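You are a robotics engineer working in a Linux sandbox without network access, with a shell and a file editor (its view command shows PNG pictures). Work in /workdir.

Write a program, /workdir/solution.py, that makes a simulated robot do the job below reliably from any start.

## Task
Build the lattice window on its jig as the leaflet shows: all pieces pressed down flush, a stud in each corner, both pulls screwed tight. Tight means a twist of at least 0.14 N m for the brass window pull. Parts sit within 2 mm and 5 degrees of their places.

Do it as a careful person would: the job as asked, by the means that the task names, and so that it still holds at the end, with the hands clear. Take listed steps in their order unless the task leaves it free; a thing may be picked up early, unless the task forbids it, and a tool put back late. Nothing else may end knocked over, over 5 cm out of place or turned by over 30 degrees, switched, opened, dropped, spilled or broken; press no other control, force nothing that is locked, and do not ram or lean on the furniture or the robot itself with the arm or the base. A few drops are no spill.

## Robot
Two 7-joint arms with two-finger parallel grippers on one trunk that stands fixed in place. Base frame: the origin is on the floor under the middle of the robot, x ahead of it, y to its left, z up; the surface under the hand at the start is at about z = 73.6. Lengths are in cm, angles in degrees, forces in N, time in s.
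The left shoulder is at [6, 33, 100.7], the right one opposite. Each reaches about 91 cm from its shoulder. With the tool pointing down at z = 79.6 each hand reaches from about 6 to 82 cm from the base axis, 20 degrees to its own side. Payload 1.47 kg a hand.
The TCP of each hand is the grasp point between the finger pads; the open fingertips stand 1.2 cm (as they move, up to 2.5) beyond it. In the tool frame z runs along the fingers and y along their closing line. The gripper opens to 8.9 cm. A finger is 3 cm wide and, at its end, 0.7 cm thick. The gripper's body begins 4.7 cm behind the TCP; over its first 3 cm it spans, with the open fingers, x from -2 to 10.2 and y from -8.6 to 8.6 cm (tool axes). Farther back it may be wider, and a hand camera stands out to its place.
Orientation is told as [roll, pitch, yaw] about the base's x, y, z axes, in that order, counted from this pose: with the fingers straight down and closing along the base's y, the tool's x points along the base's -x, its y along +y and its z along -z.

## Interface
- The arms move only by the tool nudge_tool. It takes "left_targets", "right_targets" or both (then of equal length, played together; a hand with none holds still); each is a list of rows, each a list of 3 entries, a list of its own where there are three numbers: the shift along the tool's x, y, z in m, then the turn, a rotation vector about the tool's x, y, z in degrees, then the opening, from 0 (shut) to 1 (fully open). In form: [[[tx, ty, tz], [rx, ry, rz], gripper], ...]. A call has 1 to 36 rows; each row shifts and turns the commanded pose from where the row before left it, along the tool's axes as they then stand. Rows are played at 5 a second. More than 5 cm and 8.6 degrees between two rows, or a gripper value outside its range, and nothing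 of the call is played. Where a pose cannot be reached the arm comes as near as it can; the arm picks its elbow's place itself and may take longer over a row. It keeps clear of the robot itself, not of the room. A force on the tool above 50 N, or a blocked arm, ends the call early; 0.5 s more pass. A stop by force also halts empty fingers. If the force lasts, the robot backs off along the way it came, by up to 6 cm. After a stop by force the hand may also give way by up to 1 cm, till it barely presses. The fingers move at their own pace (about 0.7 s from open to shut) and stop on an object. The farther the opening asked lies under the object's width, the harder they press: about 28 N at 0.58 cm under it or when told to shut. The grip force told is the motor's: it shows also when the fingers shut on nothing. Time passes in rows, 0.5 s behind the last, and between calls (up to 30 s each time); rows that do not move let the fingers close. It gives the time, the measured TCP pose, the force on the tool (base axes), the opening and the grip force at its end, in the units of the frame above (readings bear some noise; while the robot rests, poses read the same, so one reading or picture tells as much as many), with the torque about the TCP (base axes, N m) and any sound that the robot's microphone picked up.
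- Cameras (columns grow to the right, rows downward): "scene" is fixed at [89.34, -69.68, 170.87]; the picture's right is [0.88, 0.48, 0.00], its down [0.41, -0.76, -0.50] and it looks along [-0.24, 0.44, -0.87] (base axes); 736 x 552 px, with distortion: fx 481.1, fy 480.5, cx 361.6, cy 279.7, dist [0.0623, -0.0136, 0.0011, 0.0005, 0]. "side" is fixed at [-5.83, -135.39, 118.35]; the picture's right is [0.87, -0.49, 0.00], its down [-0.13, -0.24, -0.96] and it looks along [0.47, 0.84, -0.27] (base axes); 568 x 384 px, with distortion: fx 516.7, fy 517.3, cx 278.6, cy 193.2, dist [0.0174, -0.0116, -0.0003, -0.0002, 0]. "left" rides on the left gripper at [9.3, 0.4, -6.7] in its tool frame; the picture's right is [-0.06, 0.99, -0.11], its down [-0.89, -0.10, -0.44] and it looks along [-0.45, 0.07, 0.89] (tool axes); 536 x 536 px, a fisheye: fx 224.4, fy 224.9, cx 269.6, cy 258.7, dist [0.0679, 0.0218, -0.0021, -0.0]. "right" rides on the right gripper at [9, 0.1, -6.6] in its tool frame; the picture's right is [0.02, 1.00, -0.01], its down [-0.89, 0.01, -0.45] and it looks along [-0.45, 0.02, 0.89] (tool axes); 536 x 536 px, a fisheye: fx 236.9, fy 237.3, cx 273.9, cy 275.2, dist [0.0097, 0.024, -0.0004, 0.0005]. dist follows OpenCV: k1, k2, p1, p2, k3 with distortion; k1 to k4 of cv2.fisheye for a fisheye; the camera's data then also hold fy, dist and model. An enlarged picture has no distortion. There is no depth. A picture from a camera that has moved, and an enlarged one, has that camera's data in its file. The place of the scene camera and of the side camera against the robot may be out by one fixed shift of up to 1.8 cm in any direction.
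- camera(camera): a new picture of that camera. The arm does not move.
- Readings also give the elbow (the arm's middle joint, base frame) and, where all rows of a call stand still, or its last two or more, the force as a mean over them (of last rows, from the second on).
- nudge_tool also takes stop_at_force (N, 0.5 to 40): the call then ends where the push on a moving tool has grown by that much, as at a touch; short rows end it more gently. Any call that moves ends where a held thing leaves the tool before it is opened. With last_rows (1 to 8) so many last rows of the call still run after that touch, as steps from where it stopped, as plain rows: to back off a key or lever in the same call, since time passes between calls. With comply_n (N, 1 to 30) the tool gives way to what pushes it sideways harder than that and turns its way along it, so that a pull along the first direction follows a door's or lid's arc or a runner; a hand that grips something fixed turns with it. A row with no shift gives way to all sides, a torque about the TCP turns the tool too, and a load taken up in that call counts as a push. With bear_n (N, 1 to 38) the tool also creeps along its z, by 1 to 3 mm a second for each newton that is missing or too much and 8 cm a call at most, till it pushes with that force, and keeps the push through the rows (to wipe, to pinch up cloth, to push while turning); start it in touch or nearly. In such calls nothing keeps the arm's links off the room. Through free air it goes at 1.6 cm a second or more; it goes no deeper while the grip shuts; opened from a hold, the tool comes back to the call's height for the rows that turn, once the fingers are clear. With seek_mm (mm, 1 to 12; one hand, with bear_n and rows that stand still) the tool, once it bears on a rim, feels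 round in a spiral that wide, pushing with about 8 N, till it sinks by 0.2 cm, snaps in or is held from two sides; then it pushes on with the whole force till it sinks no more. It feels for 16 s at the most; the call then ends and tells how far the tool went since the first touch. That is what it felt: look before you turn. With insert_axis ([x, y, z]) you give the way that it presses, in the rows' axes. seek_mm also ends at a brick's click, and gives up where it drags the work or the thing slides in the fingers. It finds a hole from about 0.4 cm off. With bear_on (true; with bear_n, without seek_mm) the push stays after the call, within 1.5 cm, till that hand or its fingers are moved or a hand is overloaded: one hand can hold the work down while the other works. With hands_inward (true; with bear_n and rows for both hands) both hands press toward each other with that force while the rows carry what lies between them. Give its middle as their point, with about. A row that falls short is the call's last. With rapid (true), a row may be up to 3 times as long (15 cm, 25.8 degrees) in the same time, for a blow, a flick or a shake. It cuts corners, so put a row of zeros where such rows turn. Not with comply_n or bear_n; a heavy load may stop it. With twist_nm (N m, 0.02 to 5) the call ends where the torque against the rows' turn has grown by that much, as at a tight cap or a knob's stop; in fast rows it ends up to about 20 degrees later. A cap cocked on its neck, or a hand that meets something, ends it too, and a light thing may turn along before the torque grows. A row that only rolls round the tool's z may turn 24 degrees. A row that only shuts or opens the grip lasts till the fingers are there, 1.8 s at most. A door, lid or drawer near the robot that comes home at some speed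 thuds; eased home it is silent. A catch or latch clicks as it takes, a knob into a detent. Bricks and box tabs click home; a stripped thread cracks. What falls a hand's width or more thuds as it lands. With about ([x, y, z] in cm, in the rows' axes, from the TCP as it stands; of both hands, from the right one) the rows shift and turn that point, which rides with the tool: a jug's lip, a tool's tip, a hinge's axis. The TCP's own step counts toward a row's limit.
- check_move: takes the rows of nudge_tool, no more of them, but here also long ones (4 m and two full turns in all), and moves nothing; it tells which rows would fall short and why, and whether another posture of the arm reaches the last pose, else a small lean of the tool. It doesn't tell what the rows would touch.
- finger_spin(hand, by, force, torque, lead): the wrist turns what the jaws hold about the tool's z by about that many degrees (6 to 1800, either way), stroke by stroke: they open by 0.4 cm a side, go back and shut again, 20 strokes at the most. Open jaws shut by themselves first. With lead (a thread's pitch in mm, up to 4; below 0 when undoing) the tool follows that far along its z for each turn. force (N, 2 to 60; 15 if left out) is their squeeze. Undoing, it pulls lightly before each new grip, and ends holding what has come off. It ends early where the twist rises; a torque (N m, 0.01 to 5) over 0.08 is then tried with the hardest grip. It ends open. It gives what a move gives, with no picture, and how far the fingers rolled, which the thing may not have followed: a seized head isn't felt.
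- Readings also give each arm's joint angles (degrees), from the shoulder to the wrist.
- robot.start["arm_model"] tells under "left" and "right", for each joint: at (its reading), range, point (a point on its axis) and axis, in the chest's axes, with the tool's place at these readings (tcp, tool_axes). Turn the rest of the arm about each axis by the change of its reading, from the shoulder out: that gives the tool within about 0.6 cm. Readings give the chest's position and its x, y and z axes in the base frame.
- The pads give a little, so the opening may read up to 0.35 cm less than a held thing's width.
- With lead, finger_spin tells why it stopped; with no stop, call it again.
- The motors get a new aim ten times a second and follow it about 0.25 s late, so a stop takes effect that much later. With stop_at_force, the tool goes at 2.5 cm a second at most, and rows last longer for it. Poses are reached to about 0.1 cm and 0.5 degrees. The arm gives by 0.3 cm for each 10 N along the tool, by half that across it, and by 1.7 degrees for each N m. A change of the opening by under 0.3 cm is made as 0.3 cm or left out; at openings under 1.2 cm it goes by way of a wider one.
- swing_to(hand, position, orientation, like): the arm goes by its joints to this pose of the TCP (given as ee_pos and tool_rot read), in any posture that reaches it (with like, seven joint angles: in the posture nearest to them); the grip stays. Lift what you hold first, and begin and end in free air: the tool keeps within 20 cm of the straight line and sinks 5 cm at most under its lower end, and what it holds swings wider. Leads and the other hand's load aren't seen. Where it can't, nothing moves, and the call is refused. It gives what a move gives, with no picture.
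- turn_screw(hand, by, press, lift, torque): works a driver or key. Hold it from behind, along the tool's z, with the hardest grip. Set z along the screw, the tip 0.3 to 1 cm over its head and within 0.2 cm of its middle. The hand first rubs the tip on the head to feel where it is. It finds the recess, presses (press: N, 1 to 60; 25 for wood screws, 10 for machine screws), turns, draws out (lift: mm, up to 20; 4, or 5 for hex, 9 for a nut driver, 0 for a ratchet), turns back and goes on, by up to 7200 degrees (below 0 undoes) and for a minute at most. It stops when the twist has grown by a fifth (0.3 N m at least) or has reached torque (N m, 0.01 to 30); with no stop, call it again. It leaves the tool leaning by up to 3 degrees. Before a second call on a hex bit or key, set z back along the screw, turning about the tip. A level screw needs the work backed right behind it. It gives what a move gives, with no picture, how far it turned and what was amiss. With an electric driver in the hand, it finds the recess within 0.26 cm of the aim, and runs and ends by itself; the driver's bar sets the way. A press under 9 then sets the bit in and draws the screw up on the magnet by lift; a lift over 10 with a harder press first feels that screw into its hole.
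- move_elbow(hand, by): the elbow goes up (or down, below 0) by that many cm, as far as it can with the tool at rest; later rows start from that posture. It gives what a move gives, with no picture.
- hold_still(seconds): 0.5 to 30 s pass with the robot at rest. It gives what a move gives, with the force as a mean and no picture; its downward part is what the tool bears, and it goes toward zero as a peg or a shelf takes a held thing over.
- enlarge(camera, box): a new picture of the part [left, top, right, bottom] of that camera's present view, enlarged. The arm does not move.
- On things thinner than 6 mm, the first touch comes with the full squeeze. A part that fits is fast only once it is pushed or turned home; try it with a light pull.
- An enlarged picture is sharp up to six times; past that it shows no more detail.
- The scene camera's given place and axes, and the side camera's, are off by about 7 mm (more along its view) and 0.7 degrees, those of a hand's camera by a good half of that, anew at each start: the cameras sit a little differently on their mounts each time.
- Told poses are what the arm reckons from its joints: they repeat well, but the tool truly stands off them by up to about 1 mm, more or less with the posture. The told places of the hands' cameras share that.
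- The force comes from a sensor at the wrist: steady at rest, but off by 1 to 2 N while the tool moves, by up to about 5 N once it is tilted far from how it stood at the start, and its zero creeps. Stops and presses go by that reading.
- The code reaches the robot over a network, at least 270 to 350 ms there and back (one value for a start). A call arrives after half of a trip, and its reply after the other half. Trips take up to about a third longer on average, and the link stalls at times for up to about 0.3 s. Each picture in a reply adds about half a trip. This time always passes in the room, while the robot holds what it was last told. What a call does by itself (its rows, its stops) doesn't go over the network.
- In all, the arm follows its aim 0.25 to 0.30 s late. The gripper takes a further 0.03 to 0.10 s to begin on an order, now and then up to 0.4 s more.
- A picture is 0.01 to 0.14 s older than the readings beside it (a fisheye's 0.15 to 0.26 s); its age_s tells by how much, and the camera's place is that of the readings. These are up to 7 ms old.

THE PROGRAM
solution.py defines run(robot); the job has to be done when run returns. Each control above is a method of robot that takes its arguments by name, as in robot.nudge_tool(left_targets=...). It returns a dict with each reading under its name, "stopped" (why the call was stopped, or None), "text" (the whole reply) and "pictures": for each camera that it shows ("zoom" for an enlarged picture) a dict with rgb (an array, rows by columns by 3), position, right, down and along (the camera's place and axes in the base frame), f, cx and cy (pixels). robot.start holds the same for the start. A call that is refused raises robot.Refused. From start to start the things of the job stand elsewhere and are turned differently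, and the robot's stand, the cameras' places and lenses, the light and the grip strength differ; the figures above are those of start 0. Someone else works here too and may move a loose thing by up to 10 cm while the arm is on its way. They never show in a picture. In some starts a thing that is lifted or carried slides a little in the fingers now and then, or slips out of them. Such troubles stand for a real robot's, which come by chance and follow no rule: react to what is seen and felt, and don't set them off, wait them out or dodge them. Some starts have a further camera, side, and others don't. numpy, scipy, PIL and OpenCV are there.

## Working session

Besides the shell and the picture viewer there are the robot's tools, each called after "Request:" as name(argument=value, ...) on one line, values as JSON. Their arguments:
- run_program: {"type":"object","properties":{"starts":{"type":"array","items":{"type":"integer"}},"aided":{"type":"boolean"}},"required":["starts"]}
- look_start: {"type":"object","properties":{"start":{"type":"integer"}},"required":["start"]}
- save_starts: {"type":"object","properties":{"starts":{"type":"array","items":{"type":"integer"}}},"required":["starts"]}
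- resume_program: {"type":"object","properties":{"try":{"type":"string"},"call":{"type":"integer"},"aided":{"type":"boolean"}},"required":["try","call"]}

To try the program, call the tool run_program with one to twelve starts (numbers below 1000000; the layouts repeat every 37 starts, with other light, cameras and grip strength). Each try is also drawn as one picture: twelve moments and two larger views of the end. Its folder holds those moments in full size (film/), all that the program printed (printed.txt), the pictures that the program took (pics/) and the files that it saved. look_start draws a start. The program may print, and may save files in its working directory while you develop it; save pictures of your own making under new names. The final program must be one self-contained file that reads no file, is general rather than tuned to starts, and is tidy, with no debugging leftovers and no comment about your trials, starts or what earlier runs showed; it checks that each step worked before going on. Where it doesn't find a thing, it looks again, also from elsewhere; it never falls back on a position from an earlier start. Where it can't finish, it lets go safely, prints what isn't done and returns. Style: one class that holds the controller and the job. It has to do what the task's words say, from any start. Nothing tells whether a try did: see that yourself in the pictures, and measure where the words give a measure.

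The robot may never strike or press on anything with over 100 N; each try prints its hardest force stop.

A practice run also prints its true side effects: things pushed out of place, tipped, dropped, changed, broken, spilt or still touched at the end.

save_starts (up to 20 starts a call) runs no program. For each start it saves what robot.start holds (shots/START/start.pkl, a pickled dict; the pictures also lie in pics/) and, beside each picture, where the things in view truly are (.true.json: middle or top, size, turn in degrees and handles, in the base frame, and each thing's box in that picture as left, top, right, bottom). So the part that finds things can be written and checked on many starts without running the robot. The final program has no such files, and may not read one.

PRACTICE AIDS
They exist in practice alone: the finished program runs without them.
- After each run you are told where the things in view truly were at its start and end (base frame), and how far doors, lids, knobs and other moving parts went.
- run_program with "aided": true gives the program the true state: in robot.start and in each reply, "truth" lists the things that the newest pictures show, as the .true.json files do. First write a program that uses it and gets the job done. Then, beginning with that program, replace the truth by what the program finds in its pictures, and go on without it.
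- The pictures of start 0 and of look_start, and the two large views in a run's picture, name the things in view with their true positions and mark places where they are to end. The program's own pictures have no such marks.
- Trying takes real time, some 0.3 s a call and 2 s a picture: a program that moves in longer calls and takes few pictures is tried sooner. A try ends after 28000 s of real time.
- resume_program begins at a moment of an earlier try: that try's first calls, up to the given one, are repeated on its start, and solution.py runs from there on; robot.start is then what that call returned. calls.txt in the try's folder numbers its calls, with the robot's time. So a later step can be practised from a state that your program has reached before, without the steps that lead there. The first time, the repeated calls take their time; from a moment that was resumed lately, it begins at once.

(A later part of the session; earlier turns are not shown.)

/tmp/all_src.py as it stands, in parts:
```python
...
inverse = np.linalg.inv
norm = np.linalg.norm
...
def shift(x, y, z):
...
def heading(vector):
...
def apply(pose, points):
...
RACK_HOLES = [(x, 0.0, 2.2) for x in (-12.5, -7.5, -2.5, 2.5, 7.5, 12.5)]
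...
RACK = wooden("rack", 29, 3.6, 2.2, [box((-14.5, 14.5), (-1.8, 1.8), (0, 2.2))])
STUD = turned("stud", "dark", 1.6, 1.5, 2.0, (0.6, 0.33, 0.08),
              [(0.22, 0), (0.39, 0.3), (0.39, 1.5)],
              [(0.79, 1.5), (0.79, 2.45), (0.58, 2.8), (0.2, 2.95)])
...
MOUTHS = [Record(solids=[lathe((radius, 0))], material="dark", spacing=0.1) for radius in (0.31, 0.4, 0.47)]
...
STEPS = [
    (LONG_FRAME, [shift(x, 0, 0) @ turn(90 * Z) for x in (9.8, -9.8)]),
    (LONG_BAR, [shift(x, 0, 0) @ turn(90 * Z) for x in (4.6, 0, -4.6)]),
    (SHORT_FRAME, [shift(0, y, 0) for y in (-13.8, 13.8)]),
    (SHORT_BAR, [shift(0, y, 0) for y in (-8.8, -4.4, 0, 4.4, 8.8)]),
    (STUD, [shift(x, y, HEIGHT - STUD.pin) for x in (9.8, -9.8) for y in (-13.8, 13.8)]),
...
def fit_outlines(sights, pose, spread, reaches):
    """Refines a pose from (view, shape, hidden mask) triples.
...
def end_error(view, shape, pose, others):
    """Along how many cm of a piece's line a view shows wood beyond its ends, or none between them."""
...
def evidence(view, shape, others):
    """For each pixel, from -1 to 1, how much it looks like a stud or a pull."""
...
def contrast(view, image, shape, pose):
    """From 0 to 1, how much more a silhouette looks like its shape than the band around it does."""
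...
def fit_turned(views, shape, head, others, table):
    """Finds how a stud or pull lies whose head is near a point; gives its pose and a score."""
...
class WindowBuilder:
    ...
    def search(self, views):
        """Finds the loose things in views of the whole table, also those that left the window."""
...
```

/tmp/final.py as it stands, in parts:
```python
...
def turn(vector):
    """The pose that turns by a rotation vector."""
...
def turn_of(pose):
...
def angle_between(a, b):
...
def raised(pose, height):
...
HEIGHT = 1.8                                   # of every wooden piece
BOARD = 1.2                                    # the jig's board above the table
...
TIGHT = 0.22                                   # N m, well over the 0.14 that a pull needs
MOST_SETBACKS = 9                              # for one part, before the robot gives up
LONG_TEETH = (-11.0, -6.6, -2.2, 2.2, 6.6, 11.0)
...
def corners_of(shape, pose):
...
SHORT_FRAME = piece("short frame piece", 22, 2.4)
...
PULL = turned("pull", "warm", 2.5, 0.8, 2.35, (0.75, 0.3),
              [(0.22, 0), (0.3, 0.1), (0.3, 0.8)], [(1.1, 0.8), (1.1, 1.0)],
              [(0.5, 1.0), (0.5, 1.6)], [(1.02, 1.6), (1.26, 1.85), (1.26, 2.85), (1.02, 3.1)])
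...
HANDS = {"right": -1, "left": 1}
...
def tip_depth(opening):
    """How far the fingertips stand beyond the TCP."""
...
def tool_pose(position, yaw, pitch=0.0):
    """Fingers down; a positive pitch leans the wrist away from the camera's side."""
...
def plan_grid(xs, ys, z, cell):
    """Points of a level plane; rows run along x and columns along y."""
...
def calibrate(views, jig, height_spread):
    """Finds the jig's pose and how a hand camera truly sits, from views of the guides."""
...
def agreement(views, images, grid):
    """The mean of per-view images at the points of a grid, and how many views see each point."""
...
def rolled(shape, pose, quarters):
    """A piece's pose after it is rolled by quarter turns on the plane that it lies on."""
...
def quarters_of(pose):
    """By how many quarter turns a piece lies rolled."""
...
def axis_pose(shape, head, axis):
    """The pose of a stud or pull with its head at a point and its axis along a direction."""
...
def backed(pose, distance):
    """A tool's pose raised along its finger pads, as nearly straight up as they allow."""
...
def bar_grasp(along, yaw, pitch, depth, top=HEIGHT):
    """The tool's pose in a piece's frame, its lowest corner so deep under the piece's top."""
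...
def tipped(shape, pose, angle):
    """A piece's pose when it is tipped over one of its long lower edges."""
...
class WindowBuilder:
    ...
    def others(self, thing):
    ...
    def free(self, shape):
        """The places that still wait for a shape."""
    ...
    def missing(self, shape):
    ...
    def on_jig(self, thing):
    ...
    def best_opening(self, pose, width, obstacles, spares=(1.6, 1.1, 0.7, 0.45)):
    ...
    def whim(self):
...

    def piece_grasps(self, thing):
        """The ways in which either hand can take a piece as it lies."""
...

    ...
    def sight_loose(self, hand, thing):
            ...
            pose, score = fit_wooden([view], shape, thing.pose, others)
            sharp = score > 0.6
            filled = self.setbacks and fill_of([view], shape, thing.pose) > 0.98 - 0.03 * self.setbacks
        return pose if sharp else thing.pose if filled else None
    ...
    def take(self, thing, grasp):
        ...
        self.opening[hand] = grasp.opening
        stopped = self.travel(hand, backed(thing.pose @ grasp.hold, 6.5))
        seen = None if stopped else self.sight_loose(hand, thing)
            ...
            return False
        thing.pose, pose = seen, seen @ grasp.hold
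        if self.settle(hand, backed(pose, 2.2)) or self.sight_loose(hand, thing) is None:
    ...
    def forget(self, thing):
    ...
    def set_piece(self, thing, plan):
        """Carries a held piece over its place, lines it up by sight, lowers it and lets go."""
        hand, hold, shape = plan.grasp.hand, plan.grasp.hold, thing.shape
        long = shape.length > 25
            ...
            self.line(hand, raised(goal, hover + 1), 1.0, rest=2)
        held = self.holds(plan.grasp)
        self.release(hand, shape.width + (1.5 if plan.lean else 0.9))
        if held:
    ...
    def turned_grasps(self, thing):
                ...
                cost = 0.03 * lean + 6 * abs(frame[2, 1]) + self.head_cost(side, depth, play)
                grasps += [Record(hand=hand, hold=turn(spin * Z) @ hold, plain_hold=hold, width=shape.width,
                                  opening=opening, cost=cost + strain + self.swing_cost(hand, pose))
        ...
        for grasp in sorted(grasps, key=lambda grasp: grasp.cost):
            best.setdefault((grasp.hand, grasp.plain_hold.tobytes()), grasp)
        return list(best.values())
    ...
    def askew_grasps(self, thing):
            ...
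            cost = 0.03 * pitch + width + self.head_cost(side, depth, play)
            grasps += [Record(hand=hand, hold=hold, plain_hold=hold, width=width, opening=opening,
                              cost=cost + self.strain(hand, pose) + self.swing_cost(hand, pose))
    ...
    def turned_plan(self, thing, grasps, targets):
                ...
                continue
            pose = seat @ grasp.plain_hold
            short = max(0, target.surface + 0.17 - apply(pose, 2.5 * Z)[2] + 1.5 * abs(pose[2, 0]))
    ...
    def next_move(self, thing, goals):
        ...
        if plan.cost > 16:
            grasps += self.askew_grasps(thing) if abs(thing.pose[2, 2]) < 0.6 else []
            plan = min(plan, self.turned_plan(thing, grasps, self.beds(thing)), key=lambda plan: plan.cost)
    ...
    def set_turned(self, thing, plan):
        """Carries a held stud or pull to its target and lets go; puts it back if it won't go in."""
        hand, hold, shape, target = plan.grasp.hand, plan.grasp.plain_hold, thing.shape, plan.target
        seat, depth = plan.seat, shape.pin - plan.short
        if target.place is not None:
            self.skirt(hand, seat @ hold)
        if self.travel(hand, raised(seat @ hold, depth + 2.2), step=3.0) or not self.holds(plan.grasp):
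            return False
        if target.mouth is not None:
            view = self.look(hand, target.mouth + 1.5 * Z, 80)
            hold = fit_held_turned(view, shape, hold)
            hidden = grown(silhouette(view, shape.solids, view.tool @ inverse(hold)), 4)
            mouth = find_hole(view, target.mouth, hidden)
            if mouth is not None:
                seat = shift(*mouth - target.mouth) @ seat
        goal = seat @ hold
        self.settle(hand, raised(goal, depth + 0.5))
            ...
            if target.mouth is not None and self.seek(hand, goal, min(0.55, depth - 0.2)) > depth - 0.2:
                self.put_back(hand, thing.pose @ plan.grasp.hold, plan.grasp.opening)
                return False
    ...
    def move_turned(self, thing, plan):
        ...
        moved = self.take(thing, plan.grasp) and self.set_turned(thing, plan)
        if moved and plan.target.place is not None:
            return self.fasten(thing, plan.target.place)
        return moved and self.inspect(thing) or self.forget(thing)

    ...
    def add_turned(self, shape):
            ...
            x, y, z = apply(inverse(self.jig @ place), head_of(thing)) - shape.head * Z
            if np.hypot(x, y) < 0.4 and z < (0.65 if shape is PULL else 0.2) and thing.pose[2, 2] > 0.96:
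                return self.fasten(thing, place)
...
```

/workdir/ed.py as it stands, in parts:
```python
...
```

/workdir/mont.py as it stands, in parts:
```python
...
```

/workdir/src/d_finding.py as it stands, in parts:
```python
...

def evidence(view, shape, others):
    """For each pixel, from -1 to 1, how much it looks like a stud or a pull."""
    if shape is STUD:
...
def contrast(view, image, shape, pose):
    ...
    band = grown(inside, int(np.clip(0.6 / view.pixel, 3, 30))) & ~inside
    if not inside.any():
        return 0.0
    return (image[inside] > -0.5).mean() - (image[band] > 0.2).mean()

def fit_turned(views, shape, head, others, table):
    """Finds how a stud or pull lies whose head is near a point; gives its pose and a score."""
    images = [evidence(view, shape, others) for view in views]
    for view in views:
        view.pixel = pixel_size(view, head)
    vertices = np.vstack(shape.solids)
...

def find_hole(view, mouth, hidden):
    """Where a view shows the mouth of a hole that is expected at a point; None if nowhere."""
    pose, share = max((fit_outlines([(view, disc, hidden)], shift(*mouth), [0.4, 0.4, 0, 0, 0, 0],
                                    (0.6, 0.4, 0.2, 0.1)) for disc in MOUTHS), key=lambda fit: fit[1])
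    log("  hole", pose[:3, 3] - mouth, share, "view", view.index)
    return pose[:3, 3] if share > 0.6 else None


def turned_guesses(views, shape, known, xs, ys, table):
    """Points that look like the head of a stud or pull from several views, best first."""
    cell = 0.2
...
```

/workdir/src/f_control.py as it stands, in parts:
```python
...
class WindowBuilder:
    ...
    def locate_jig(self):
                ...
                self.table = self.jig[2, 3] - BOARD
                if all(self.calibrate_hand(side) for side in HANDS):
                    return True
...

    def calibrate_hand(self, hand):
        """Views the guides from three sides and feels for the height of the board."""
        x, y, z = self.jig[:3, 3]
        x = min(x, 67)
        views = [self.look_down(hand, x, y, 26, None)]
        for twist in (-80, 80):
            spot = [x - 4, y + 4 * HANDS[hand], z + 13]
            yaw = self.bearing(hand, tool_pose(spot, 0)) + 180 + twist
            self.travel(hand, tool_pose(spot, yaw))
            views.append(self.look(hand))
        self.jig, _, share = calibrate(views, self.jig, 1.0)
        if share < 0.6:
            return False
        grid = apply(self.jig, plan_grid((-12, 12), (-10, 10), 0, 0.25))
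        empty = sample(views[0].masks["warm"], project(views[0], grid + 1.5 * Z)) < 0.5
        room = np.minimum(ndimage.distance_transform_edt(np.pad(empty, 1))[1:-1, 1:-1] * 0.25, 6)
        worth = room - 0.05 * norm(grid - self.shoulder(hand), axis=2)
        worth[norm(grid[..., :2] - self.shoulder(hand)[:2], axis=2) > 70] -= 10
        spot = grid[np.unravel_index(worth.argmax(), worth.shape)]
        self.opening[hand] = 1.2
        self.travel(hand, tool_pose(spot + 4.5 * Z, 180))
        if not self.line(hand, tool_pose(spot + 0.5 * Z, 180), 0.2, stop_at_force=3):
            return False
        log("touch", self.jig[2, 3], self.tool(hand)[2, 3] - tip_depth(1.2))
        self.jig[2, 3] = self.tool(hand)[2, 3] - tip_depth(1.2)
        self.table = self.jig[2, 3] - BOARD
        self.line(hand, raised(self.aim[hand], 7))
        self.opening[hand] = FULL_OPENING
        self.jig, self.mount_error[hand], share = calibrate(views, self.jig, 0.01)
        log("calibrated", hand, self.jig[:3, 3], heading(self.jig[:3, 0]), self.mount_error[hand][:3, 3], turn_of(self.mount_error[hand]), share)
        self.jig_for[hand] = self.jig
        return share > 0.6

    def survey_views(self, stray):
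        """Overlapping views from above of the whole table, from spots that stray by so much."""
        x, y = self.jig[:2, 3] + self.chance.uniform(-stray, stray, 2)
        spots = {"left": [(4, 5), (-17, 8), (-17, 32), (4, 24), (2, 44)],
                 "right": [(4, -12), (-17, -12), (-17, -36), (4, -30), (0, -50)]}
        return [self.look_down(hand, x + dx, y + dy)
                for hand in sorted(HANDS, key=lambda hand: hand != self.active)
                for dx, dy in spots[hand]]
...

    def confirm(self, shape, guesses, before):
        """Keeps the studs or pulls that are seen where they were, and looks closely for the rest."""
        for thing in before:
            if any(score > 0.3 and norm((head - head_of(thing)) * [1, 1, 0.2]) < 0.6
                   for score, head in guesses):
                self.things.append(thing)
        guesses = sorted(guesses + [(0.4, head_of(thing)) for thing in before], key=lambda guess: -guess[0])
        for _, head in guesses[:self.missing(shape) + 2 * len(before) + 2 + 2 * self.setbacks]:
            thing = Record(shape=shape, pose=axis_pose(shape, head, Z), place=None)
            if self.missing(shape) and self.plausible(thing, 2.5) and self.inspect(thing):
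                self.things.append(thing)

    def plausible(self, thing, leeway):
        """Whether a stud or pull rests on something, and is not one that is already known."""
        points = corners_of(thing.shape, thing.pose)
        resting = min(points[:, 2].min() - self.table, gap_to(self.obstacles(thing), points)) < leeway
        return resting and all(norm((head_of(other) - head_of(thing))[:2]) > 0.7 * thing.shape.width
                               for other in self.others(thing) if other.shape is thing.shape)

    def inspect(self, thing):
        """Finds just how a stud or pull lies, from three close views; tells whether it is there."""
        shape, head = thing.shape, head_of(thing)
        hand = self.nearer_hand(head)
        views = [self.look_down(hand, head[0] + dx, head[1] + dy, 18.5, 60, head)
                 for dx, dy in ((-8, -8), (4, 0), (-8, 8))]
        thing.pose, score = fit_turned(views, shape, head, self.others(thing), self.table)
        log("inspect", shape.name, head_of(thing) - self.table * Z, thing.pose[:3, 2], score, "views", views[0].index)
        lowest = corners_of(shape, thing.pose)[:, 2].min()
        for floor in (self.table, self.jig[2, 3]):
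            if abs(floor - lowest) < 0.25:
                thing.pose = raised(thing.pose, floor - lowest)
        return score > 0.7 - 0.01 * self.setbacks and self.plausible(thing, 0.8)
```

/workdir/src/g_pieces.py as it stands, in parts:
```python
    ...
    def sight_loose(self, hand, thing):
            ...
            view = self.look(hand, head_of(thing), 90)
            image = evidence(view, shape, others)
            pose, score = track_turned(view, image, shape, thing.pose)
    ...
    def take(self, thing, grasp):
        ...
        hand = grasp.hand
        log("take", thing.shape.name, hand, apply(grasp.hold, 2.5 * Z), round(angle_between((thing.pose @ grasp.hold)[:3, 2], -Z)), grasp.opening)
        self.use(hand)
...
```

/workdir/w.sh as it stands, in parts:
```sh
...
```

View /workdir/m1.png

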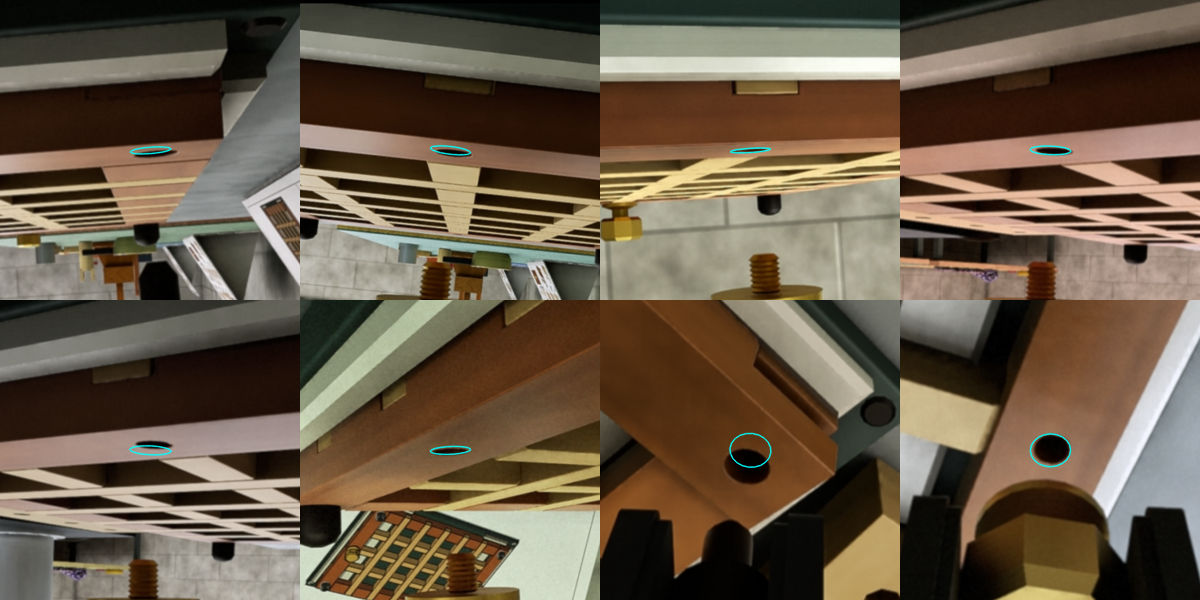

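```bash
cd /workdir && grep -hE "calibrated|touch" runs/047_start7[78]/printed.txt | cut -c1-150; grep -E "jig seen|  hole" runs/047_start77/printed.txt | cut -c1-90; echo; grep -E "jig seen|  hole" runs/047_start78/printed.txt | cut -c1-90; ./w.sh 047_start78 1290 1370 170
```

```text
[38] touch 75.5 75.43
[40] calibrated right [66.09 -1.22 75.43] -3.75 [-0.05  0.42 -0.21] [ 0.06  0.24 -0.58] 0.99
[66] touch 75.35 75.39
[68] calibrated left [66.05 -1.2  75.39] -4.09 [ 0.53  0.21 -0.14] [ 0.31 -0.02 -0.16] 0.99
[37] touch 74.85 74.83
[38] calibrated right [ 70.28 -10.32  74.83] -2.72 [-0.03 -0.13 -0.36] [-0.17 -0.15  0.17] 1.0
[64] touch 74.64 74.68
[66] calibrated left [70.25 -9.98 74.68] -1.66 [ 0.21  0.03 -0.25] [ 0.35  0.32 -0.46] 0.99
[193]   hole [ 0.07 -0.02  0.  ] 1.0 view 37
[232]   hole [ 0.06 -0.03  0.  ] 1.0 view 43
[275]   jig seen [0.01 0.04 0.01] [ 0.03 -0.03 -0.03] 0.98
[331]   jig seen [ 0.02 -0.06 -0.01] [ 0.   -0.03 -0.03] 0.82
[391]   jig seen [ 0.03  0.03 -0.01] [ 0.01 -0.05  0.03] 0.83
[437]   jig seen [ 0.03 -0.01  0.01] [ 0.03 -0.11 -0.01] 0.79
[485]   jig seen [-0.01  0.02  0.  ] [ 0.02 -0.06 -0.  ] 0.79
[546]   jig seen [-0.    0.01  0.01] [ 0.   -0.03  0.03] 0.8
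[594]   jig seen [ 0.03 -0.01  0.02] [ 0.02 -0.04  0.07] 0.79
[658]   jig seen [0.04 0.   0.01] [ 0.09 -0.02  0.03] 0.71
[731]   jig seen [-0.02 -0.02 -0.  ] [0.08 0.02 0.01] 0.69
[778]   jig seen [ 0.02 -0.02 -0.  ] [ 0.02 -0.03 -0.01] 0.71
[836]   jig seen [ 0.04 -0.05 -0.02] [ 0.11 -0.01  0.04] 0.7
[887]   jig seen [ 0.03 -0.01 -0.02] [ 0.03 -0.    0.07] 0.71
[954]   jig seen [0.02 0.26 0.02] [0.05 0.03 0.1 ] 0.4
[1008]   jig seen [-0.01 -0.03 -0.  ] [-0.03  0.    0.03] 0.59
[1086]   hole [0.02 0.04 0.  ] 1.0 view 99
[1134]   hole [-0.21  0.33 -0.  ] 1.0 view 103
[1196]   hole [ 0.03 -0.05  0.  ] 1.0 view 107
[1239]   hole [ 0.01 -0.07  0.  ] 1.0 view 111
[1285]   hole [-0.02 -0.    0.  ] 1.0 view 115
[1496]   hole [ 0.02 -0.08  0.  ] 1.0 view 119

[196]   hole [-0.12 -0.06  0.  ] 1.0 view 37
[302]   jig seen [-0.04  0.03 -0.03] [0.01 0.17 0.05] 1.0
[367]   jig seen [-0.02  0.08 -0.01] [-0.   -0.03 -0.01] 0.82
[486]   jig seen [-0.01  0.04  0.  ] [ 0.   -0.06  0.02] 0.83
[539]   jig seen [ 0.02 -0.    0.  ] [-0.06  0.28 -0.04] 0.86
[596]   jig seen [-0.    0.05  0.  ] [-0.04 -0.06 -0.04] 0.81
[638]   jig seen [ 0.01  0.06 -0.  ] [-0.1  -0.04  0.09] 0.62
[689]   jig seen [ 0.15 -0.16  0.02] [ 0.01 -0.01  0.05] 0.78
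[816]   jig seen [0.05 0.04 0.01] [-0.12 -0.04  0.04] 0.68
[888]   jig seen [0.03 0.07 0.01] [-0.17 -0.04  0.06] 0.69
[957]   jig seen [-0.03  0.05  0.02] [ 0.05 -0.01  0.02] 0.74
[1006]   jig seen [0.04 0.06 0.01] [-0.07 -0.05 -0.02] 0.69
[1051]   jig seen [0.02 0.02 0.01] [-0.04 -0.04 -0.01] 0.7
[1116]   hole [-0.01 -0.    0.  ] 1.0 view 135
[1175]   hole [-0.11  0.15  0.  ] 1.0 view 139
[1234]   hole [-0.3 -0.5  0. ] 1.0 view 143
[1291]   hole [-0.13  0.26  0.  ] 1.0 view 147
[1341]   hole [-0.29 -0.38 -0.  ] 1.0 view 151
[1581]   hole [-0.    0.03  0.  ] 0.8 view 155
[1291]   in hand [-0.04  0.03  0.  ] [-0.27  1.68 -0.  ] 0.78
[1291]   hole [-0.13  0.26  0.  ] 1.0 view 147
[1299]   lowered [ 0.03 -0.01  0.12] of 0.65 [-1.0, 0.7, 2.1]
[1307]   press left [ 9.8  13.8   3.25] pitch 30.0 proud -0.22 [0.5, 1.2, 0.9] None
[1311] move pull 0.03 from [52.92 -2.09 77.45] [0. 0. 1.] to [ 69.85 -23.78  75.68] [0. 0. 1.] 0 4.2
[1311] take pull right [0.  0.  1.6] 0 4.2
[1328]   seen [0.02 0.   0.  ] [0. 0. 0.] 0.82 True
[1333]   closed  2.6 [ 0.05  0.04 -0.06]
[1341]   in hand [-0.04  0.02  0.03] [-0.12  0.82  0.  ] 0.3
[1341]   hole [-0.29 -0.38 -0.  ] 1.0 view 151
[1346]   DIP [ 0.08  0.03 -0.04] [-0.5  0.8 -1.2] False
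[1348]   lowered [0.11 0.03 0.57] of 0.8 [-0.3, 0.4, 0.0]
[1370]   SOUGHT [0.11 0.03 0.57] [ 0.11 -0.    0.41]  [0.5 1.  0.3]
```

```bash
cd /workdir && ./w.sh 047_start76 1100 2000 130 | grep -v UNWIND | head -50; cat runs/04[047]*/printed.txt | grep -E "press .* 3.25\]" | awk '{for(i=1;i<NF;i++) if($i=="proud") print $(i+1)}' | sort -n | uniq -c | awk '{printf "%s:%s ", $2, $1}'
```

```text
[1126] inspect stud [46.13  6.07  1.57] [-0.12  0.81  0.58] 0.61 views 127
[1141] inspect stud [ 68.78 -12.58   2.92] [-0.82  0.17  0.54] 0.4 views 130
[1156] inspect stud [46.26  5.69  2.  ] [0. 0. 1.] 0.45 views 133
[1166] inspect stud [54.09  5.13  3.  ] [ 0.03 -0.85  0.53] 0.45 views 136
[1180] inspect stud [59.46 -8.37  3.14] [-0.94  0.22  0.24] 0.46 views 139
[1180] survey missing [('stud', 1)] views 117
[1180] move stud 1.79 from [ 48.82 -12.2   76.7 ] [0. 0. 1.] to [ 52.89 -15.02  76.46] [0. 0. 1.] 0.27 3.3
[1180] take stud right [-0.9  0.   1.4] 0 2.4
[1188]   seen [ 0.   -0.03  0.  ] [0. 0. 0.] 0.66 True
[1197]   seen [-0.04  0.03  0.  ] [0. 0. 0.] 0.76 True
[1202]   closed  1.58 [-0.03 -0.03 -0.02]
[1206]   in hand [-0.04  0.03 -0.06] [-0.31  1.32  0.  ] 1.0
[1206]   hole [-0.01 -0.02  0.  ] 1.0 view 144
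[1212]   lowered [-0.02 -0.02 -0.05] of 1.23 [-0.5, -0.2, -0.2]
[1220]   press right [ -9.8  -13.8    3.25] pitch 0.0 proud -0.12 [-1.0, -0.6, 1.4] None
[1224] SETBACK 1
[1276] inspect stud [46.12  6.03  1.61] [-0.16  0.77  0.62] 0.6 views 156
[1286] inspect stud [46.17  6.05  1.6 ] [-0.18  0.75  0.64] 0.58 views 159
[1300] inspect stud [59.43 -8.41  2.85] [-0.98  0.18  0.09] 0.48 views 162
[1309] inspect stud [54.99 -8.43  3.48] [-0.84  0.28  0.47] 0.44 views 165
[1324] inspect stud [46.08  5.99  0.92] [ 0.  0. -1.] 0.6 views 168
[1324] survey missing [('stud', 1)] views 146
[1374] inspect stud [46.14  6.04  1.58] [-0.12  0.77  0.63] 0.65 views 181
[1384] inspect stud [46.14  6.02  1.56] [-0.19  0.75  0.63] 0.59 views 184
[1400] inspect stud [59.58 -8.16  3.52] [-0.69  0.39  0.61] 0.42 views 187
[1410] inspect stud [54.86 -8.55  2.82] [-0.98  0.17  0.05] 0.49 views 190
[1425] inspect stud [46.02  6.26  1.85] [0. 0. 1.] 0.39 views 193
[1425] survey missing [('stud', 1)] views 171
[1425] SETBACK 2
[1475] inspect stud [46.16  6.04  1.55] [-0.13  0.78  0.61] 0.63 views 206
[1485] inspect stud [46.13  6.02  1.65] [-0.19  0.72  0.66] 0.57 views 209
[1498] inspect stud [59.58 -8.22  3.5 ] [-0.71  0.34  0.62] 0.43 views 212
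[1508] inspect stud [54.89 -8.6   2.87] [-0.98  0.17  0.07] 0.47 views 215
[1518] inspect stud [54.32  4.6   2.75] [-0.98  0.19  0.08] 0.45 views 218
[1528] inspect stud [54.7  -3.89  2.86] [ 0.12 -0.88  0.46] 0.57 views 221
[1538] inspect stud [46.5  -8.35  0.82] [ 0.12  0.06 -0.99] 0.18 views 224
[1538] survey missing [('stud', 1)] views 196
[1585] inspect stud [46.14  6.03  1.57] [-0.17  0.76  0.63] 0.59 views 237
[1595] inspect stud [46.13  5.99  1.6 ] [-0.2   0.7   0.69] 0.59 views 240
[1604] inspect stud [46.2   5.95  1.17] [0.21 0.97 0.16] 0.61 views 243
[1614] inspect stud [46.31 11.1   2.3 ] [0. 0. 1.] 0.17 views 246
[1628] inspect stud [59.57 -8.19  3.53] [-0.83  0.33  0.46] 0.46 views 249
[1637] inspect stud [54.8  -8.6   2.87] [-0.97  0.2   0.16] 0.47 views 252
[1647] inspect stud [46.31  5.6   2.6 ] [0. 0. 1.] 0.37 views 255
[1647] survey missing [('stud', 1)] views 227
[1647] SETBACK 3
[1695] inspect stud [46.13  6.03  1.54] [-0.15  0.79  0.6 ] 0.62 views 268
[1704] inspect stud [46.17  6.01  1.6 ] [-0.15  0.75  0.64] 0.6 views 271
[1720] inspect stud [ 68.95 -12.63   2.79] [-1.    0.08  0.  ] 0.55 views 274
[1729] inspect stud [59.47 -8.41  3.1 ] [-0.95  0.16  0.28] 0.5 views 277
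-1.43:1 -0.22:1 -0.18:1 -0.16:2 -0.15:6 -0.14:4 -0.13:15 -0.12:18 -0.11:19 -0.1:25 -0.09:17 -0.08:13 -0.07:3 -0.06:1 0.02:1 0.09:1 
```

```bash
cd /workdir && cat > t18.py <<'EOF'
from dev import *
V=idx('047_start76',156,157,158); m=V[0].meta; T=things(V[0]); head=np.array([46.12,6.03,1.61+m['table']])
print([(t.shape.name,t.pose[:3,3],heading(t.pose[:3,0])) for t in T if t.place is None])
pose,score=fit_turned(V,STUD,head,T,m['table']); print(score,pose[:3,2],apply(pose,2*Z))
ims=[crop(v,head,4,[(STUD.solids,pose)],size=330) for v in V]
for v in V:
    e=evidence(v,STUD,T); print(contrast(v,e,STUD,pose),v.pose[:3,3]); ims.append(crop(v,head,4,[(STUD.solids,pose)],size=330,img=np.dstack([127+127*e]*3)))
show(ims,3)
EOF
python3 t18.py; grep -E "move stud|DRAG" runs/047_start76/printed.txt | cut -c1-140 | tail -5; tail -4 runs/047_start76/printed.txt | cut -c1-150
```

```text
[('rack', array([43.78, -1.63, 74.76]), np.float64(92.32020229871395)), ('pull', array([ 45.21, -26.46,  77.8 ]), np.float64(7.016709298534876e-15)), ('pull', array([41.3 , 17.26, 74.7 ]), np.float64(0.0))]
0.59429827771837 [-0.16  0.78  0.6 ] [46.12  6.06 76.28]
0.6202528598631274 [38.39 -2.4  92.62]
0.38949758016149716 [50.45  5.59 92.65]
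0.7731443931304853 [40.49 13.6  92.58]
[2438] move stud 19.59 from [ 37.24 -32.06  75.69] [-0.53 -0.02 -0.85] to [ 56.11 -28.18  76.25] [-0.96  0.   -0.28] 0.13 3.3
[2625] move stud 20.85 from [ 37.92 -31.33  75.68] [-0.46  0.   -0.89] to [ 63.92 -23.51  76.52] [-0.48  0.83 -0.28] 0.4 3.3
[2961] move stud 19.89 from [ 35.83 -29.59  75.69] [-0.57  0.03 -0.82] to [62.21 21.46 76.21] [-0.48  0.83 -0.28] 0.09 3.3
[3156] move stud 20.0 from [ 36.19 -30.69  75.69] [-0.58 -0.02 -0.82] to [60.29 20.01 76.24] [-0.96  0.   -0.28] 0.12 3.3
[3466] DRAG stud [46.16  6.07 76.11] [1.21 2.19 0.  ] left
[3466] DRAG stud [46.16  6.07 76.11] [1.21 2.19 0.  ] left
[3479]   dragged [-0.3, -1.7, 3.2] [ 1.6   2.13 -0.84]
Not built in: 1 x stud, 2 x pull.
                                                                                                                                                      
```

View /workdir/m1.png

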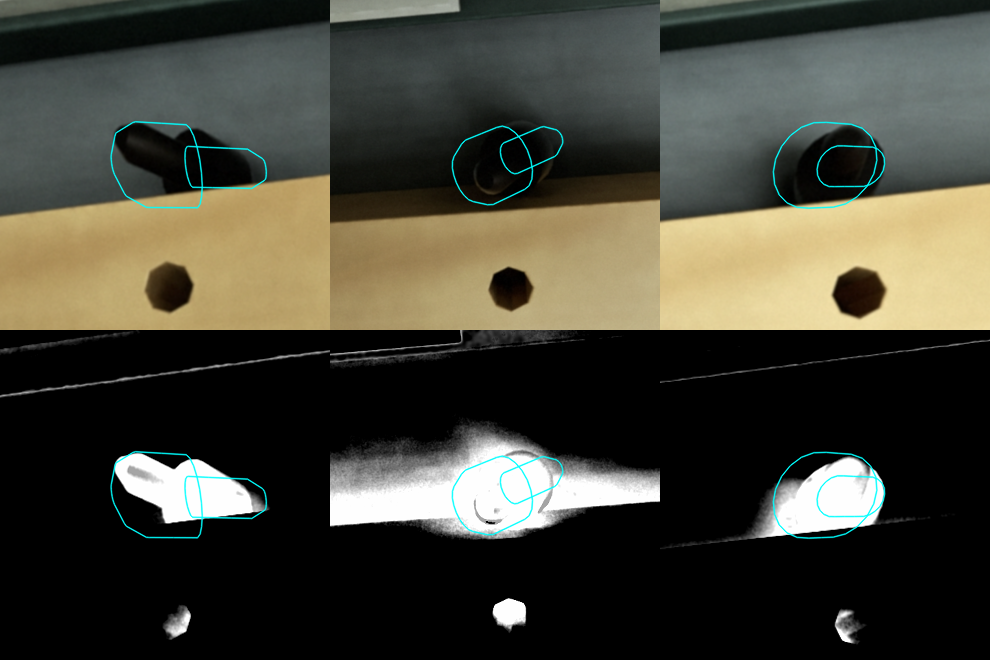

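```bash
cd /workdir && grep -E "inspect stud \[ ?3[567]\." runs/047_start76/printed.txt | cut -c1-100; cat > t18.py <<'EOF'
from dev import *
import re
l=[l for l in open('runs/047_start76/printed.txt') if re.search(r'inspect stud \[ ?37.24',l)][0]; i=int(l.split()[-1])
V=idx('047_start76',i,i+1,i+2); m=V[0].meta; T=things(V[0]); head=np.array([37.24,-32.06,75.69])
pose,score=fit_turned(V,STUD,head,T,m['table']); print(score,pose[:3,2],apply(pose,2*Z))
ims=[crop(v,head,5,[(STUD.solids,pose)],size=300) for v in V]
show(ims,3)
EOF
python3 t18.py; ./w.sh 047_start76 2430 2480
```

```text
[1792] inspect stud [ 35.43 -31.33   1.86] [-0.61 -0.02 -0.79] 0.65 views 292
[2438] inspect stud [ 37.24 -32.06   0.85] [-0.53 -0.02 -0.85] 0.67 views 458
[2625] inspect stud [ 37.92 -31.33   0.85] [-0.46  0.   -0.89] 0.67 views 508
[2961] inspect stud [ 35.83 -29.59   0.84] [-0.57  0.03 -0.82] 0.65 views 598
[3156] inspect stud [ 36.19 -30.69   0.85] [-0.58 -0.02 -0.82] 0.66 views 645
0.6666666666666666 [ 0.  0. -1.] [ 40.44 -31.88  75.5 ]
[2438] inspect stud [ 37.24 -32.06   0.85] [-0.53 -0.02 -0.85] 0.67 views 458
[2438] survey missing [] views 418
[2438] move stud 19.59 from [ 37.24 -32.06  75.69] [-0.53 -0.02 -0.85] to [ 56.11 -28.18  76.25] [-0.96  0.   -0.28] 0.13 3.3
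[2438] take stud right [-0.39  0.    3.01] 3 3.3
[2442]   seen [-0.59 -0.07  0.  ] [-0. -0. -0.] 0.0 False
[2442] SETBACK 6
```

View /workdir/m1.png

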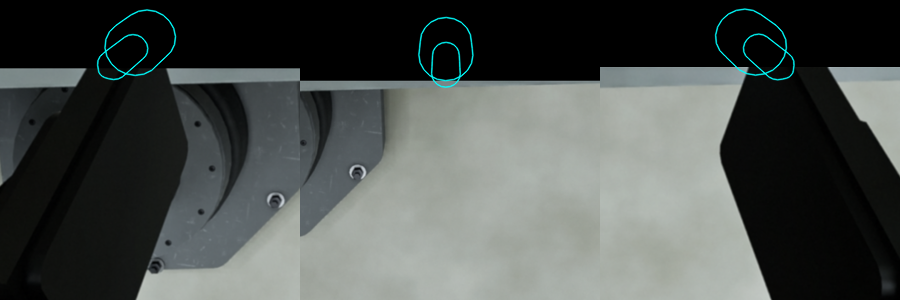

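```bash
cd /workdir && cat t13.py; cat > /tmp/e.py <<'EOF'
from ed import *
import re
sub('d_finding.py','''def evidence(view, shape, others):
    """For each pixel, from -1 to 1, how much it looks like a stud or a pull."""''','''def screens(thing, view, point):
    """Whether a loose wooden thing stands before a point rather than behind it."""
    half = np.array([thing.shape.length, thing.shape.width, thing.shape.height]) / 2
    point, camera = apply(inverse(thing.pose), [point, view.pose[:3, 3]]) - half * Z
    return thing.place is None and ((np.abs(point) > half) & (camera * np.sign(point) < half)).any()


def evidence_at(view, shape, others, head):
    """The evidence for a stud or pull near a point; zero where wood may hide it."""
    image = evidence(view, shape, others)
    nearer = [other for other in others if not other.shape.turned and screens(other, view, head)]
    return np.where(covered(view, nearer), np.maximum(image, 0), image)


def evidence(view, shape, others):
    """For each pixel, from -1 to 1, how much it looks like a stud or a pull; zero where hidden."""''',
'''    if not inside.any():
        return 0.0
    return (image[inside] > -0.5).mean() - (image[band] > 0.2).mean()''','''    if inside.sum() * view.pixel ** 2 < 0.8:
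        return 0.0
    hidden = max(0, (image[inside] == 0).mean() - 0.4)
    return (image[inside] > -0.5).mean() - (image[band] > 0.2).mean() - 1.5 * hidden''',
'''    images = [evidence(view, shape, others) for view in views]
    for view in views:
        view.pixel''','''    images = [evidence_at(view, shape, others, head) for view in views]
    for view in views:
        view.pixel''')
func('d_finding.py','find_hole','''def find_hole(view, mouth, hidden):
    """How far aside a view shows the mouth of a hole that is expected at a point.

    Its height is left a little free, lest a grazing view mistake that for a shift.
    """
    pose, share = max((fit_outlines([(view, disc, hidden)], shift(*mouth), [0.25, 0.25, 0.12, 0, 0, 0],
                                    (0.6, 0.4, 0.2, 0.1)) for disc in MOUTHS), key=lambda fit: fit[1])
    log("  hole", pose[:3, 3] - mouth, share, "view", view.index)
    return (pose[:3, 3] - mouth) * [1, 1, 0] * (share > 0.6)
''')
sub('g_pieces.py','image = evidence(view, shape, others)','image = evidence_at(view, shape, others, head_of(thing))')
EOF
PYTHONPATH=/workdir python3 /tmp/e.py; cat > t17.py <<'EOF'
from dev import *
import sys,re
for run,i in [('047_start22',119),('040_start37',130),('040_start37',140),('040_start39',157),('047_start21',133),('047_start25',136),('047_start77',103),('047_start78',151),('047_start75',122),('040_start50',158)]:
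    v,=idx(run,i); J=v.meta['jig']
    mouths=[apply(J@p,s.pin*Z) for s,ps in STEPS if s.turned for p in ps]+[apply(t.pose,h) for t in things(v) if t.shape is RACK for h in RACK_HOLES]
    tip=apply(v.tool,2*Z); k=int(np.argmin([norm((m-tip)[:2]) for m in mouths])); m=mouths[k]
    find_hole(v,m,None)
for i in (127,156,159,181,184,206):
    V=idx('047_start76',i,i+1,i+2); m=V[0].meta; T=things(V[0]); head=np.array([46.12,6.03,1.61+m['table']])
    pose,score=fit_turned(V,STUD,head,T,m['table']); print(score,pose[:3,2],apply(pose,2*Z)-m['table']*Z)
ims=[crop(v,head,4,[(STUD.solids,pose)],size=300) for v in V]; show(ims)
EOF
python3 t17.py
```

```text
from dev import *
import re,sys
from multiprocessing import Pool
cv2.setNumThreads(1)
jobs=[]
for run in sorted(sum([glob.glob('runs/'+r+'*') for r in sys.argv[1:]],[])):
    for l in open(run+'/printed.txt'):
        m=re.search(r'inspect stud \[(.*?)\] \[(.*?)\] (\S+) views (\d+)',l)
        if m: jobs.append((run,np.array(m[1].split(),float),np.array(m[2].split(),float),float(m[3]),int(m[4])))
def f(j):
    run,h,a,s,i=j
    vs=runviews(run,[i,i+1,i+2]); t=vs[0].meta['table']; h=h+t*Z
    oth=[x for x in things(vs[0]) if not (x.shape is STUD and norm(head_of(x)-h)<1)]
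    r=fit_turned(vs,STUD,h+[0.1,-0.1,0.1],oth,t)
    p,sc=r[0] if isinstance(r,list) else r
    h2=apply(p,STUD.head*Z)
    if max(s,sc)>0.62 and (abs(s-sc)>0.05 or norm(h2-h)>0.15 or a@p[:3,2]<0.95): return f"{run[5:]} {i} old {h-t*Z} {a} {s} new {h2-t*Z} {p[:3,2]} {sc:.2f}"
print(len(jobs))
with Pool(2) as P:
    for r in P.imap(f,jobs):
        if r: print(r,flush=True)
  hole [ 0.08 -0.02  0.07] 1.0 view 119
  hole [0.04 0.02 0.05] 0.95 view 130
  hole [ 0.03 -0.02  0.01] 1.0 view 140
  hole [ 0.05 -0.03  0.01] 1.0 view 157
  hole [ 0.12  0.1  -0.08] 1.0 view 133
  hole [-0.04  0.    0.04] 0.95 view 136
  hole [-0.16  0.27  0.09] 0.9 view 103
  hole [ 0.04 -0.02  0.01] 1.0 view 151
  hole [-0.06 -0.11 -0.02] 0.92 view 122
  hole [-0.02  0.08 -0.01] 0.95 view 158
0.7170718696055602 [ 0.34 -0.91  0.24] [46.08  5.69  0.98]
0.7040198813878812 [ 0.38 -0.89  0.23] [46.06  5.69  1.01]
0.6974198841939688 [ 0.41 -0.89  0.23] [46.12  5.71  0.98]
0.7387475725312314 [ 0.35 -0.88  0.31] [46.09  5.72  0.97]
0.7026820532623616 [ 0.4  -0.87  0.27] [46.08  5.73  1.05]
0.7202063356181051 [ 0.33 -0.89  0.31] [46.08  5.69  1.01]
```

View /workdir/m1.png

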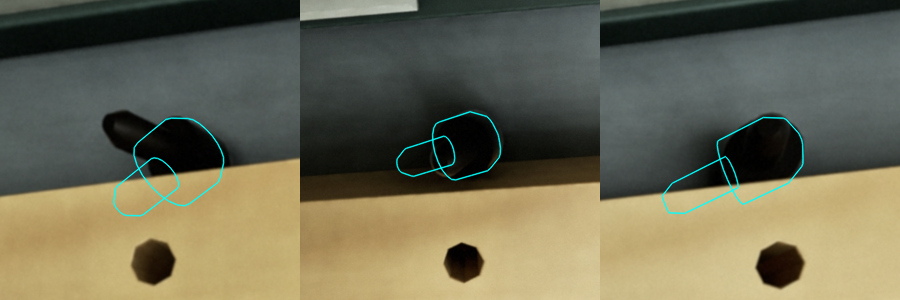

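```bash
cd /workdir && cat > /tmp/e.py <<'EOF'
from ed import *
func('f_control.py','calibrate_hand','''    def calibrate_hand(self, hand):
        """Views the guides from three sides and feels for the height of the board."""
        x, y, z = self.jig[:3, 3]
        x = min(x, 67)
        views = [self.look_down(hand, x, y, 26, None)]
        for twist in (-80, 80):
            spot = [x - 4, y + 4 * HANDS[hand], z + 13]
            yaw = self.bearing(hand, tool_pose(spot, 0)) + 180 + twist
            self.travel(hand, tool_pose(spot, yaw))
            views.append(self.look(hand))
        self.jig, _, share = calibrate(views, self.jig, 1.0)
        height = self.touch_board(hand, views) if share > 0.6 else None
        if height is None:
            return False
        self.jig[2, 3], self.table = height, height - BOARD
        self.jig, self.mount_error[hand], share = calibrate(views, self.jig, 0.01)
        log("calibrated", hand, self.jig[:3, 3], heading(self.jig[:3, 0]), self.mount_error[hand][:3, 3], turn_of(self.mount_error[hand]), share)
        self.jig_for[hand] = self.jig
        return share > 0.6

    def touch_board(self, hand, views):
        """The height of an empty spot on the jig; a touch that comes early is repeated elsewhere."""
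        grid = apply(self.jig, plan_grid((-12, 12), (-10, 10), 0, 0.25))
        taken, seen = agreement(views, [view.masks["warm"] for view in views], grid + 1.5 * Z)
        empty, heights = (taken < 0.2) & (seen > 0), []
        distance = norm(grid[..., :2] - self.shoulder(hand)[:2], axis=2)
        self.opening[hand] = 1.2
        for _ in range(3):
            room = np.minimum(ndimage.distance_transform_edt(np.pad(empty, 1))[1:-1, 1:-1] * 0.25, 6)
            worth = room - 0.05 * distance - 10 * (distance > 70)
            spot = grid[np.unravel_index(worth.argmax(), worth.shape)]
            self.travel(hand, tool_pose(spot + 6 * Z, 180))
            if self.line(hand, tool_pose(spot + 0.5 * Z, 180), 0.2, stop_at_force=3):
                heights.append(self.tool(hand)[2, 3] - tip_depth(1.2))
            log("touch", self.jig[2, 3], heights)
            self.line(hand, raised(self.aim[hand], 7))
            if heights and heights[-1] < spot[2] + 0.2:
                break
            empty &= norm(grid - spot, axis=2) > 2
        return min(heights, default=None)
''')
func('f_control.py','confirm','''    def confirm(self, shape, guesses, before):
        """Keeps the studs or pulls that are seen where they were, and looks closely for the rest.

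        If one stays missing, the likeliest of the doubtful sightings outside the lattice is tried.
        """
        for thing in before:
            if any(score > 0.3 and norm((head - head_of(thing)) * [1, 1, 0.2]) < 0.6
                   for score, head in guesses):
                self.things.append(thing)
        guesses = sorted(guesses + [(0.4, head_of(thing)) for thing in before], key=lambda guess: -guess[0])
        likeliest, best = None, 0.67 - 0.03 * self.setbacks
        for _, head in guesses[:self.missing(shape) + 2 * len(before) + 2 + 2 * self.setbacks]:
            thing = Record(shape=shape, pose=axis_pose(shape, head, Z), place=None)
            score = self.inspect(thing) if self.missing(shape) and self.plausible(thing, 2.5) else 0
            if score > PLAIN:
                self.things.append(thing)
            elif score > best and (self.free(SHORT_FRAME) or not self.on_jig(thing)):
                likeliest, best = thing, score
        if likeliest and self.missing(shape) and self.plausible(likeliest, 0.8):
            log("DOUBTFUL", shape.name, head_of(likeliest), best)
            self.things.append(likeliest)
''')
func('f_control.py','inspect','''    def inspect(self, thing):
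        """Finds just how a stud or pull lies, from three close views; scores how plainly it is there."""
        shape, head = thing.shape, head_of(thing)
        hand, spots = self.nearer_hand(head), ((-8, -8), (4, 0), (-8, 8))
        if self.chance.uniform() < min(0.25 * self.setbacks, 0.5):
            spots = (3, -10), (-10, 0), (3, 10)
        views = [self.look_down(hand, *head[:2] + spot, 18.5, 60, head) for spot in spots]
        thing.pose, score = fit_turned(views, shape, head, self.others(thing), self.table)
        log("inspect", shape.name, head_of(thing) - self.table * Z, thing.pose[:3, 2], score, "views", views[0].index, "ALT" * (spots[0][0] > 0))
        lowest = corners_of(shape, thing.pose)[:, 2].min()
        for floor in (self.table, self.jig[2, 3]):
            if abs(floor - lowest) < 0.25:
                thing.pose = raised(thing.pose, floor - lowest)
        return score if self.plausible(thing, 0.8) else 0.0
''')
sub('b_models.py','''MOST_SETBACKS = 9 ''','''PLAIN = 0.7                                    # the score of a stud or pull that is surely seen
MOST_SETBACKS = 9 ''')
# pieces
func('g_pieces.py','piece_grasps','''    def piece_grasps(self, thing, leans=(0,)):
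        """The ways in which either hand can take a piece as it lies.

        A grasp's reach is the tool's pose on the lying thing, its hold the pose on the gripped one.
        """
        shape, obstacles, grasps = thing.shape, self.obstacles(thing), []
        quarters = quarters_of(thing.pose)
        lying = inverse(rolled(shape, np.eye(4), quarters))
        width, height = (HEIGHT, shape.width) if quarters % 2 else (shape.width, HEIGHT)
        depths = (1.35, 0.95, 0.65) if shape.length > 25 else (1.05, 0.65)
        for along, yaw, pitch, lean in itertools.product(shape.teeth, (0, 180), (0, 10, 19, 28), leans):
            slant = round(height * np.sin(np.radians(lean)), 1)
            aslant = lying @ shift(0, slant / 2, 0) @ tipped(shape, np.eye(4), lean)
            pose = thing.pose @ aslant @ bar_grasp(along, yaw, pitch, 1.0, height)
            strains = {hand: self.strain(hand, pose) for hand in HANDS}
            for depth in depths if min(strains.values()) < np.inf else ():
                grip = bar_grasp(along, yaw, pitch, depth, height)
                reach, hold = aslant @ grip, lying @ grip
                opening, play = self.best_opening(thing.pose @ reach, width + abs(slant), obstacles)
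                cost = (0.12 * abs(along) + 0.04 * pitch + 0.2 * abs(lean) + 2.5 * (depths[0] - depth)
                        + 40 * max(0, 0.45 - play) ** 2 + self.sight_cost(shape, hold) + self.whim())
                grasps += [Record(hand=hand, reach=reach, hold=hold, width=width, opening=opening,
                                  cost=cost + strain)
                           for hand, strain in strains.items() if play > 0.04 and strain < np.inf]
                if play >= 0.45:
                    break
        if not grasps and leans == (0,):
            return self.piece_grasps(thing, (-28, -19, -10, 10, 19, 28))
        grasps.sort(key=lambda grasp: grasp.cost)
        return self.relays(shape, grasps, quarters) if quarters else grasps
''')
sub('g_pieces.py','''            sharp = score > 0.6
''','''            log("  ENDS", end_error(view, shape, pose, others)) if end_error(view, shape, pose, others) > 1.5 else None
            if end_error(view, shape, pose, others) > 2.5 + 0.4 * self.setbacks ** 2:
                return None
            sharp = score > 0.6
''','''stopped = self.travel(hand, backed(thing.pose @ grasp.hold, 6.5))''','''stopped = self.travel(hand, backed(thing.pose @ grasp.reach, 6.5))''',
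'''thing.pose, pose = seen, seen @ grasp.hold''','''thing.pose, pose = seen, seen @ grasp.reach''',
'''apply(grasp.hold, 2.5 * Z), round(angle_between((thing.pose @ grasp.hold)[:3, 2], -Z))''','''apply(grasp.reach, 2.5 * Z), round(angle_between((thing.pose @ grasp.reach)[:3, 2], -Z))''')
sub('h_small.py','''Record(hand=hand, hold=turn(spin * Z) @ hold, plain_hold=hold, width=shape.width,''','''Record(hand=hand, reach=turn(spin * Z) @ hold, hold=hold, width=shape.width,''',
'grasp.plain_hold.tobytes()','grasp.hold.tobytes()',
'Record(hand=hand, hold=hold, plain_hold=hold,','Record(hand=hand, reach=hold, hold=hold,',
'pose = seat @ grasp.plain_hold','pose = seat @ grasp.hold',
'plan.grasp.hand, plan.grasp.plain_hold,','plan.grasp.hand, plan.grasp.hold,',
'thing.pose @ plan.grasp.hold, plan.grasp.opening','thing.pose @ plan.grasp.reach, plan.grasp.opening',
'''        if target.place is not None:
            self.skirt(hand, seat @ hold)''','''        if target.place is not None:
            seat = shift(*(self.jig @ target.place - target.pose)[:3, 3]) @ seat
            self.skirt(hand, seat @ hold)''',
'''            view = self.look(hand, target.mouth + 1.5 * Z, 80)''','''            mouth = apply(seat, depth * Z)
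            view = self.look(hand, mouth + 1.5 * Z, 80)''',
'''            mouth = find_hole(view, target.mouth, hidden)
            if mouth is not None:
                seat = shift(*mouth - target.mouth) @ seat
''','''            seat = shift(*find_hole(view, mouth, hidden)) @ seat
''',
'''        held = self.holds(plan.grasp)
        self.release(hand, plan.opening)''','''        held, plan.strayed = self.holds(plan.grasp), norm((self.tool(hand) - goal)[:2, 3]) > 0.45
        self.release(hand, plan.opening)''',
'''        if moved and plan.target.place is not None:
            return self.fasten(thing, plan.target.place)
        return moved and self.inspect(thing) or self.forget(thing)''','''        if moved and plan.target.place is not None and not plan.strayed:
            return self.fasten(thing, plan.target.place)
        return moved and self.inspect(thing) > PLAIN or self.forget(thing)''',
'z < (0.65 if shape is PULL else 0.2)','z < (0.65 if shape is PULL else 1.1)',
'if abs(thing.pose[2, 2]) < 0.6 else []','if abs(thing.pose[2, 2]) < 0.95 else []')
EOF
PYTHONPATH=/workdir python3 /tmp/e.py; grep -n "mouth" src/h_small.py src/e_room.py; grep -n "plain_hold" src/*.py x_*.py | head; python3 final.py
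```

```text
src/h_small.py:102:                               cost=12 + cost + 0.02 * tilt, mouth=None))
src/h_small.py:142:        if target.mouth is not None:
src/h_small.py:143:            mouth = apply(seat, depth * Z)
src/h_small.py:144:            view = self.look(hand, mouth + 1.5 * Z, 80)
src/h_small.py:147:            seat = shift(*find_hole(view, mouth, hidden)) @ seat
src/h_small.py:154:            if target.mouth is not None and self.seek(hand, goal, min(0.55, depth - 0.2)) > depth - 0.2:
src/e_room.py:77:    mouth = apply(pose, shape.pin * Z)
src/e_room.py:78:    return Record(pose=pose, place=place, mouth=mouth, surface=mouth[2], leeway=shape.pin - 0.5,
x_small.py:13:        hold=plan.grasp.plain_hold; goal=plan.seat@hold
1980 lines; long: []
unused globals []
unknown self attrs set()
```

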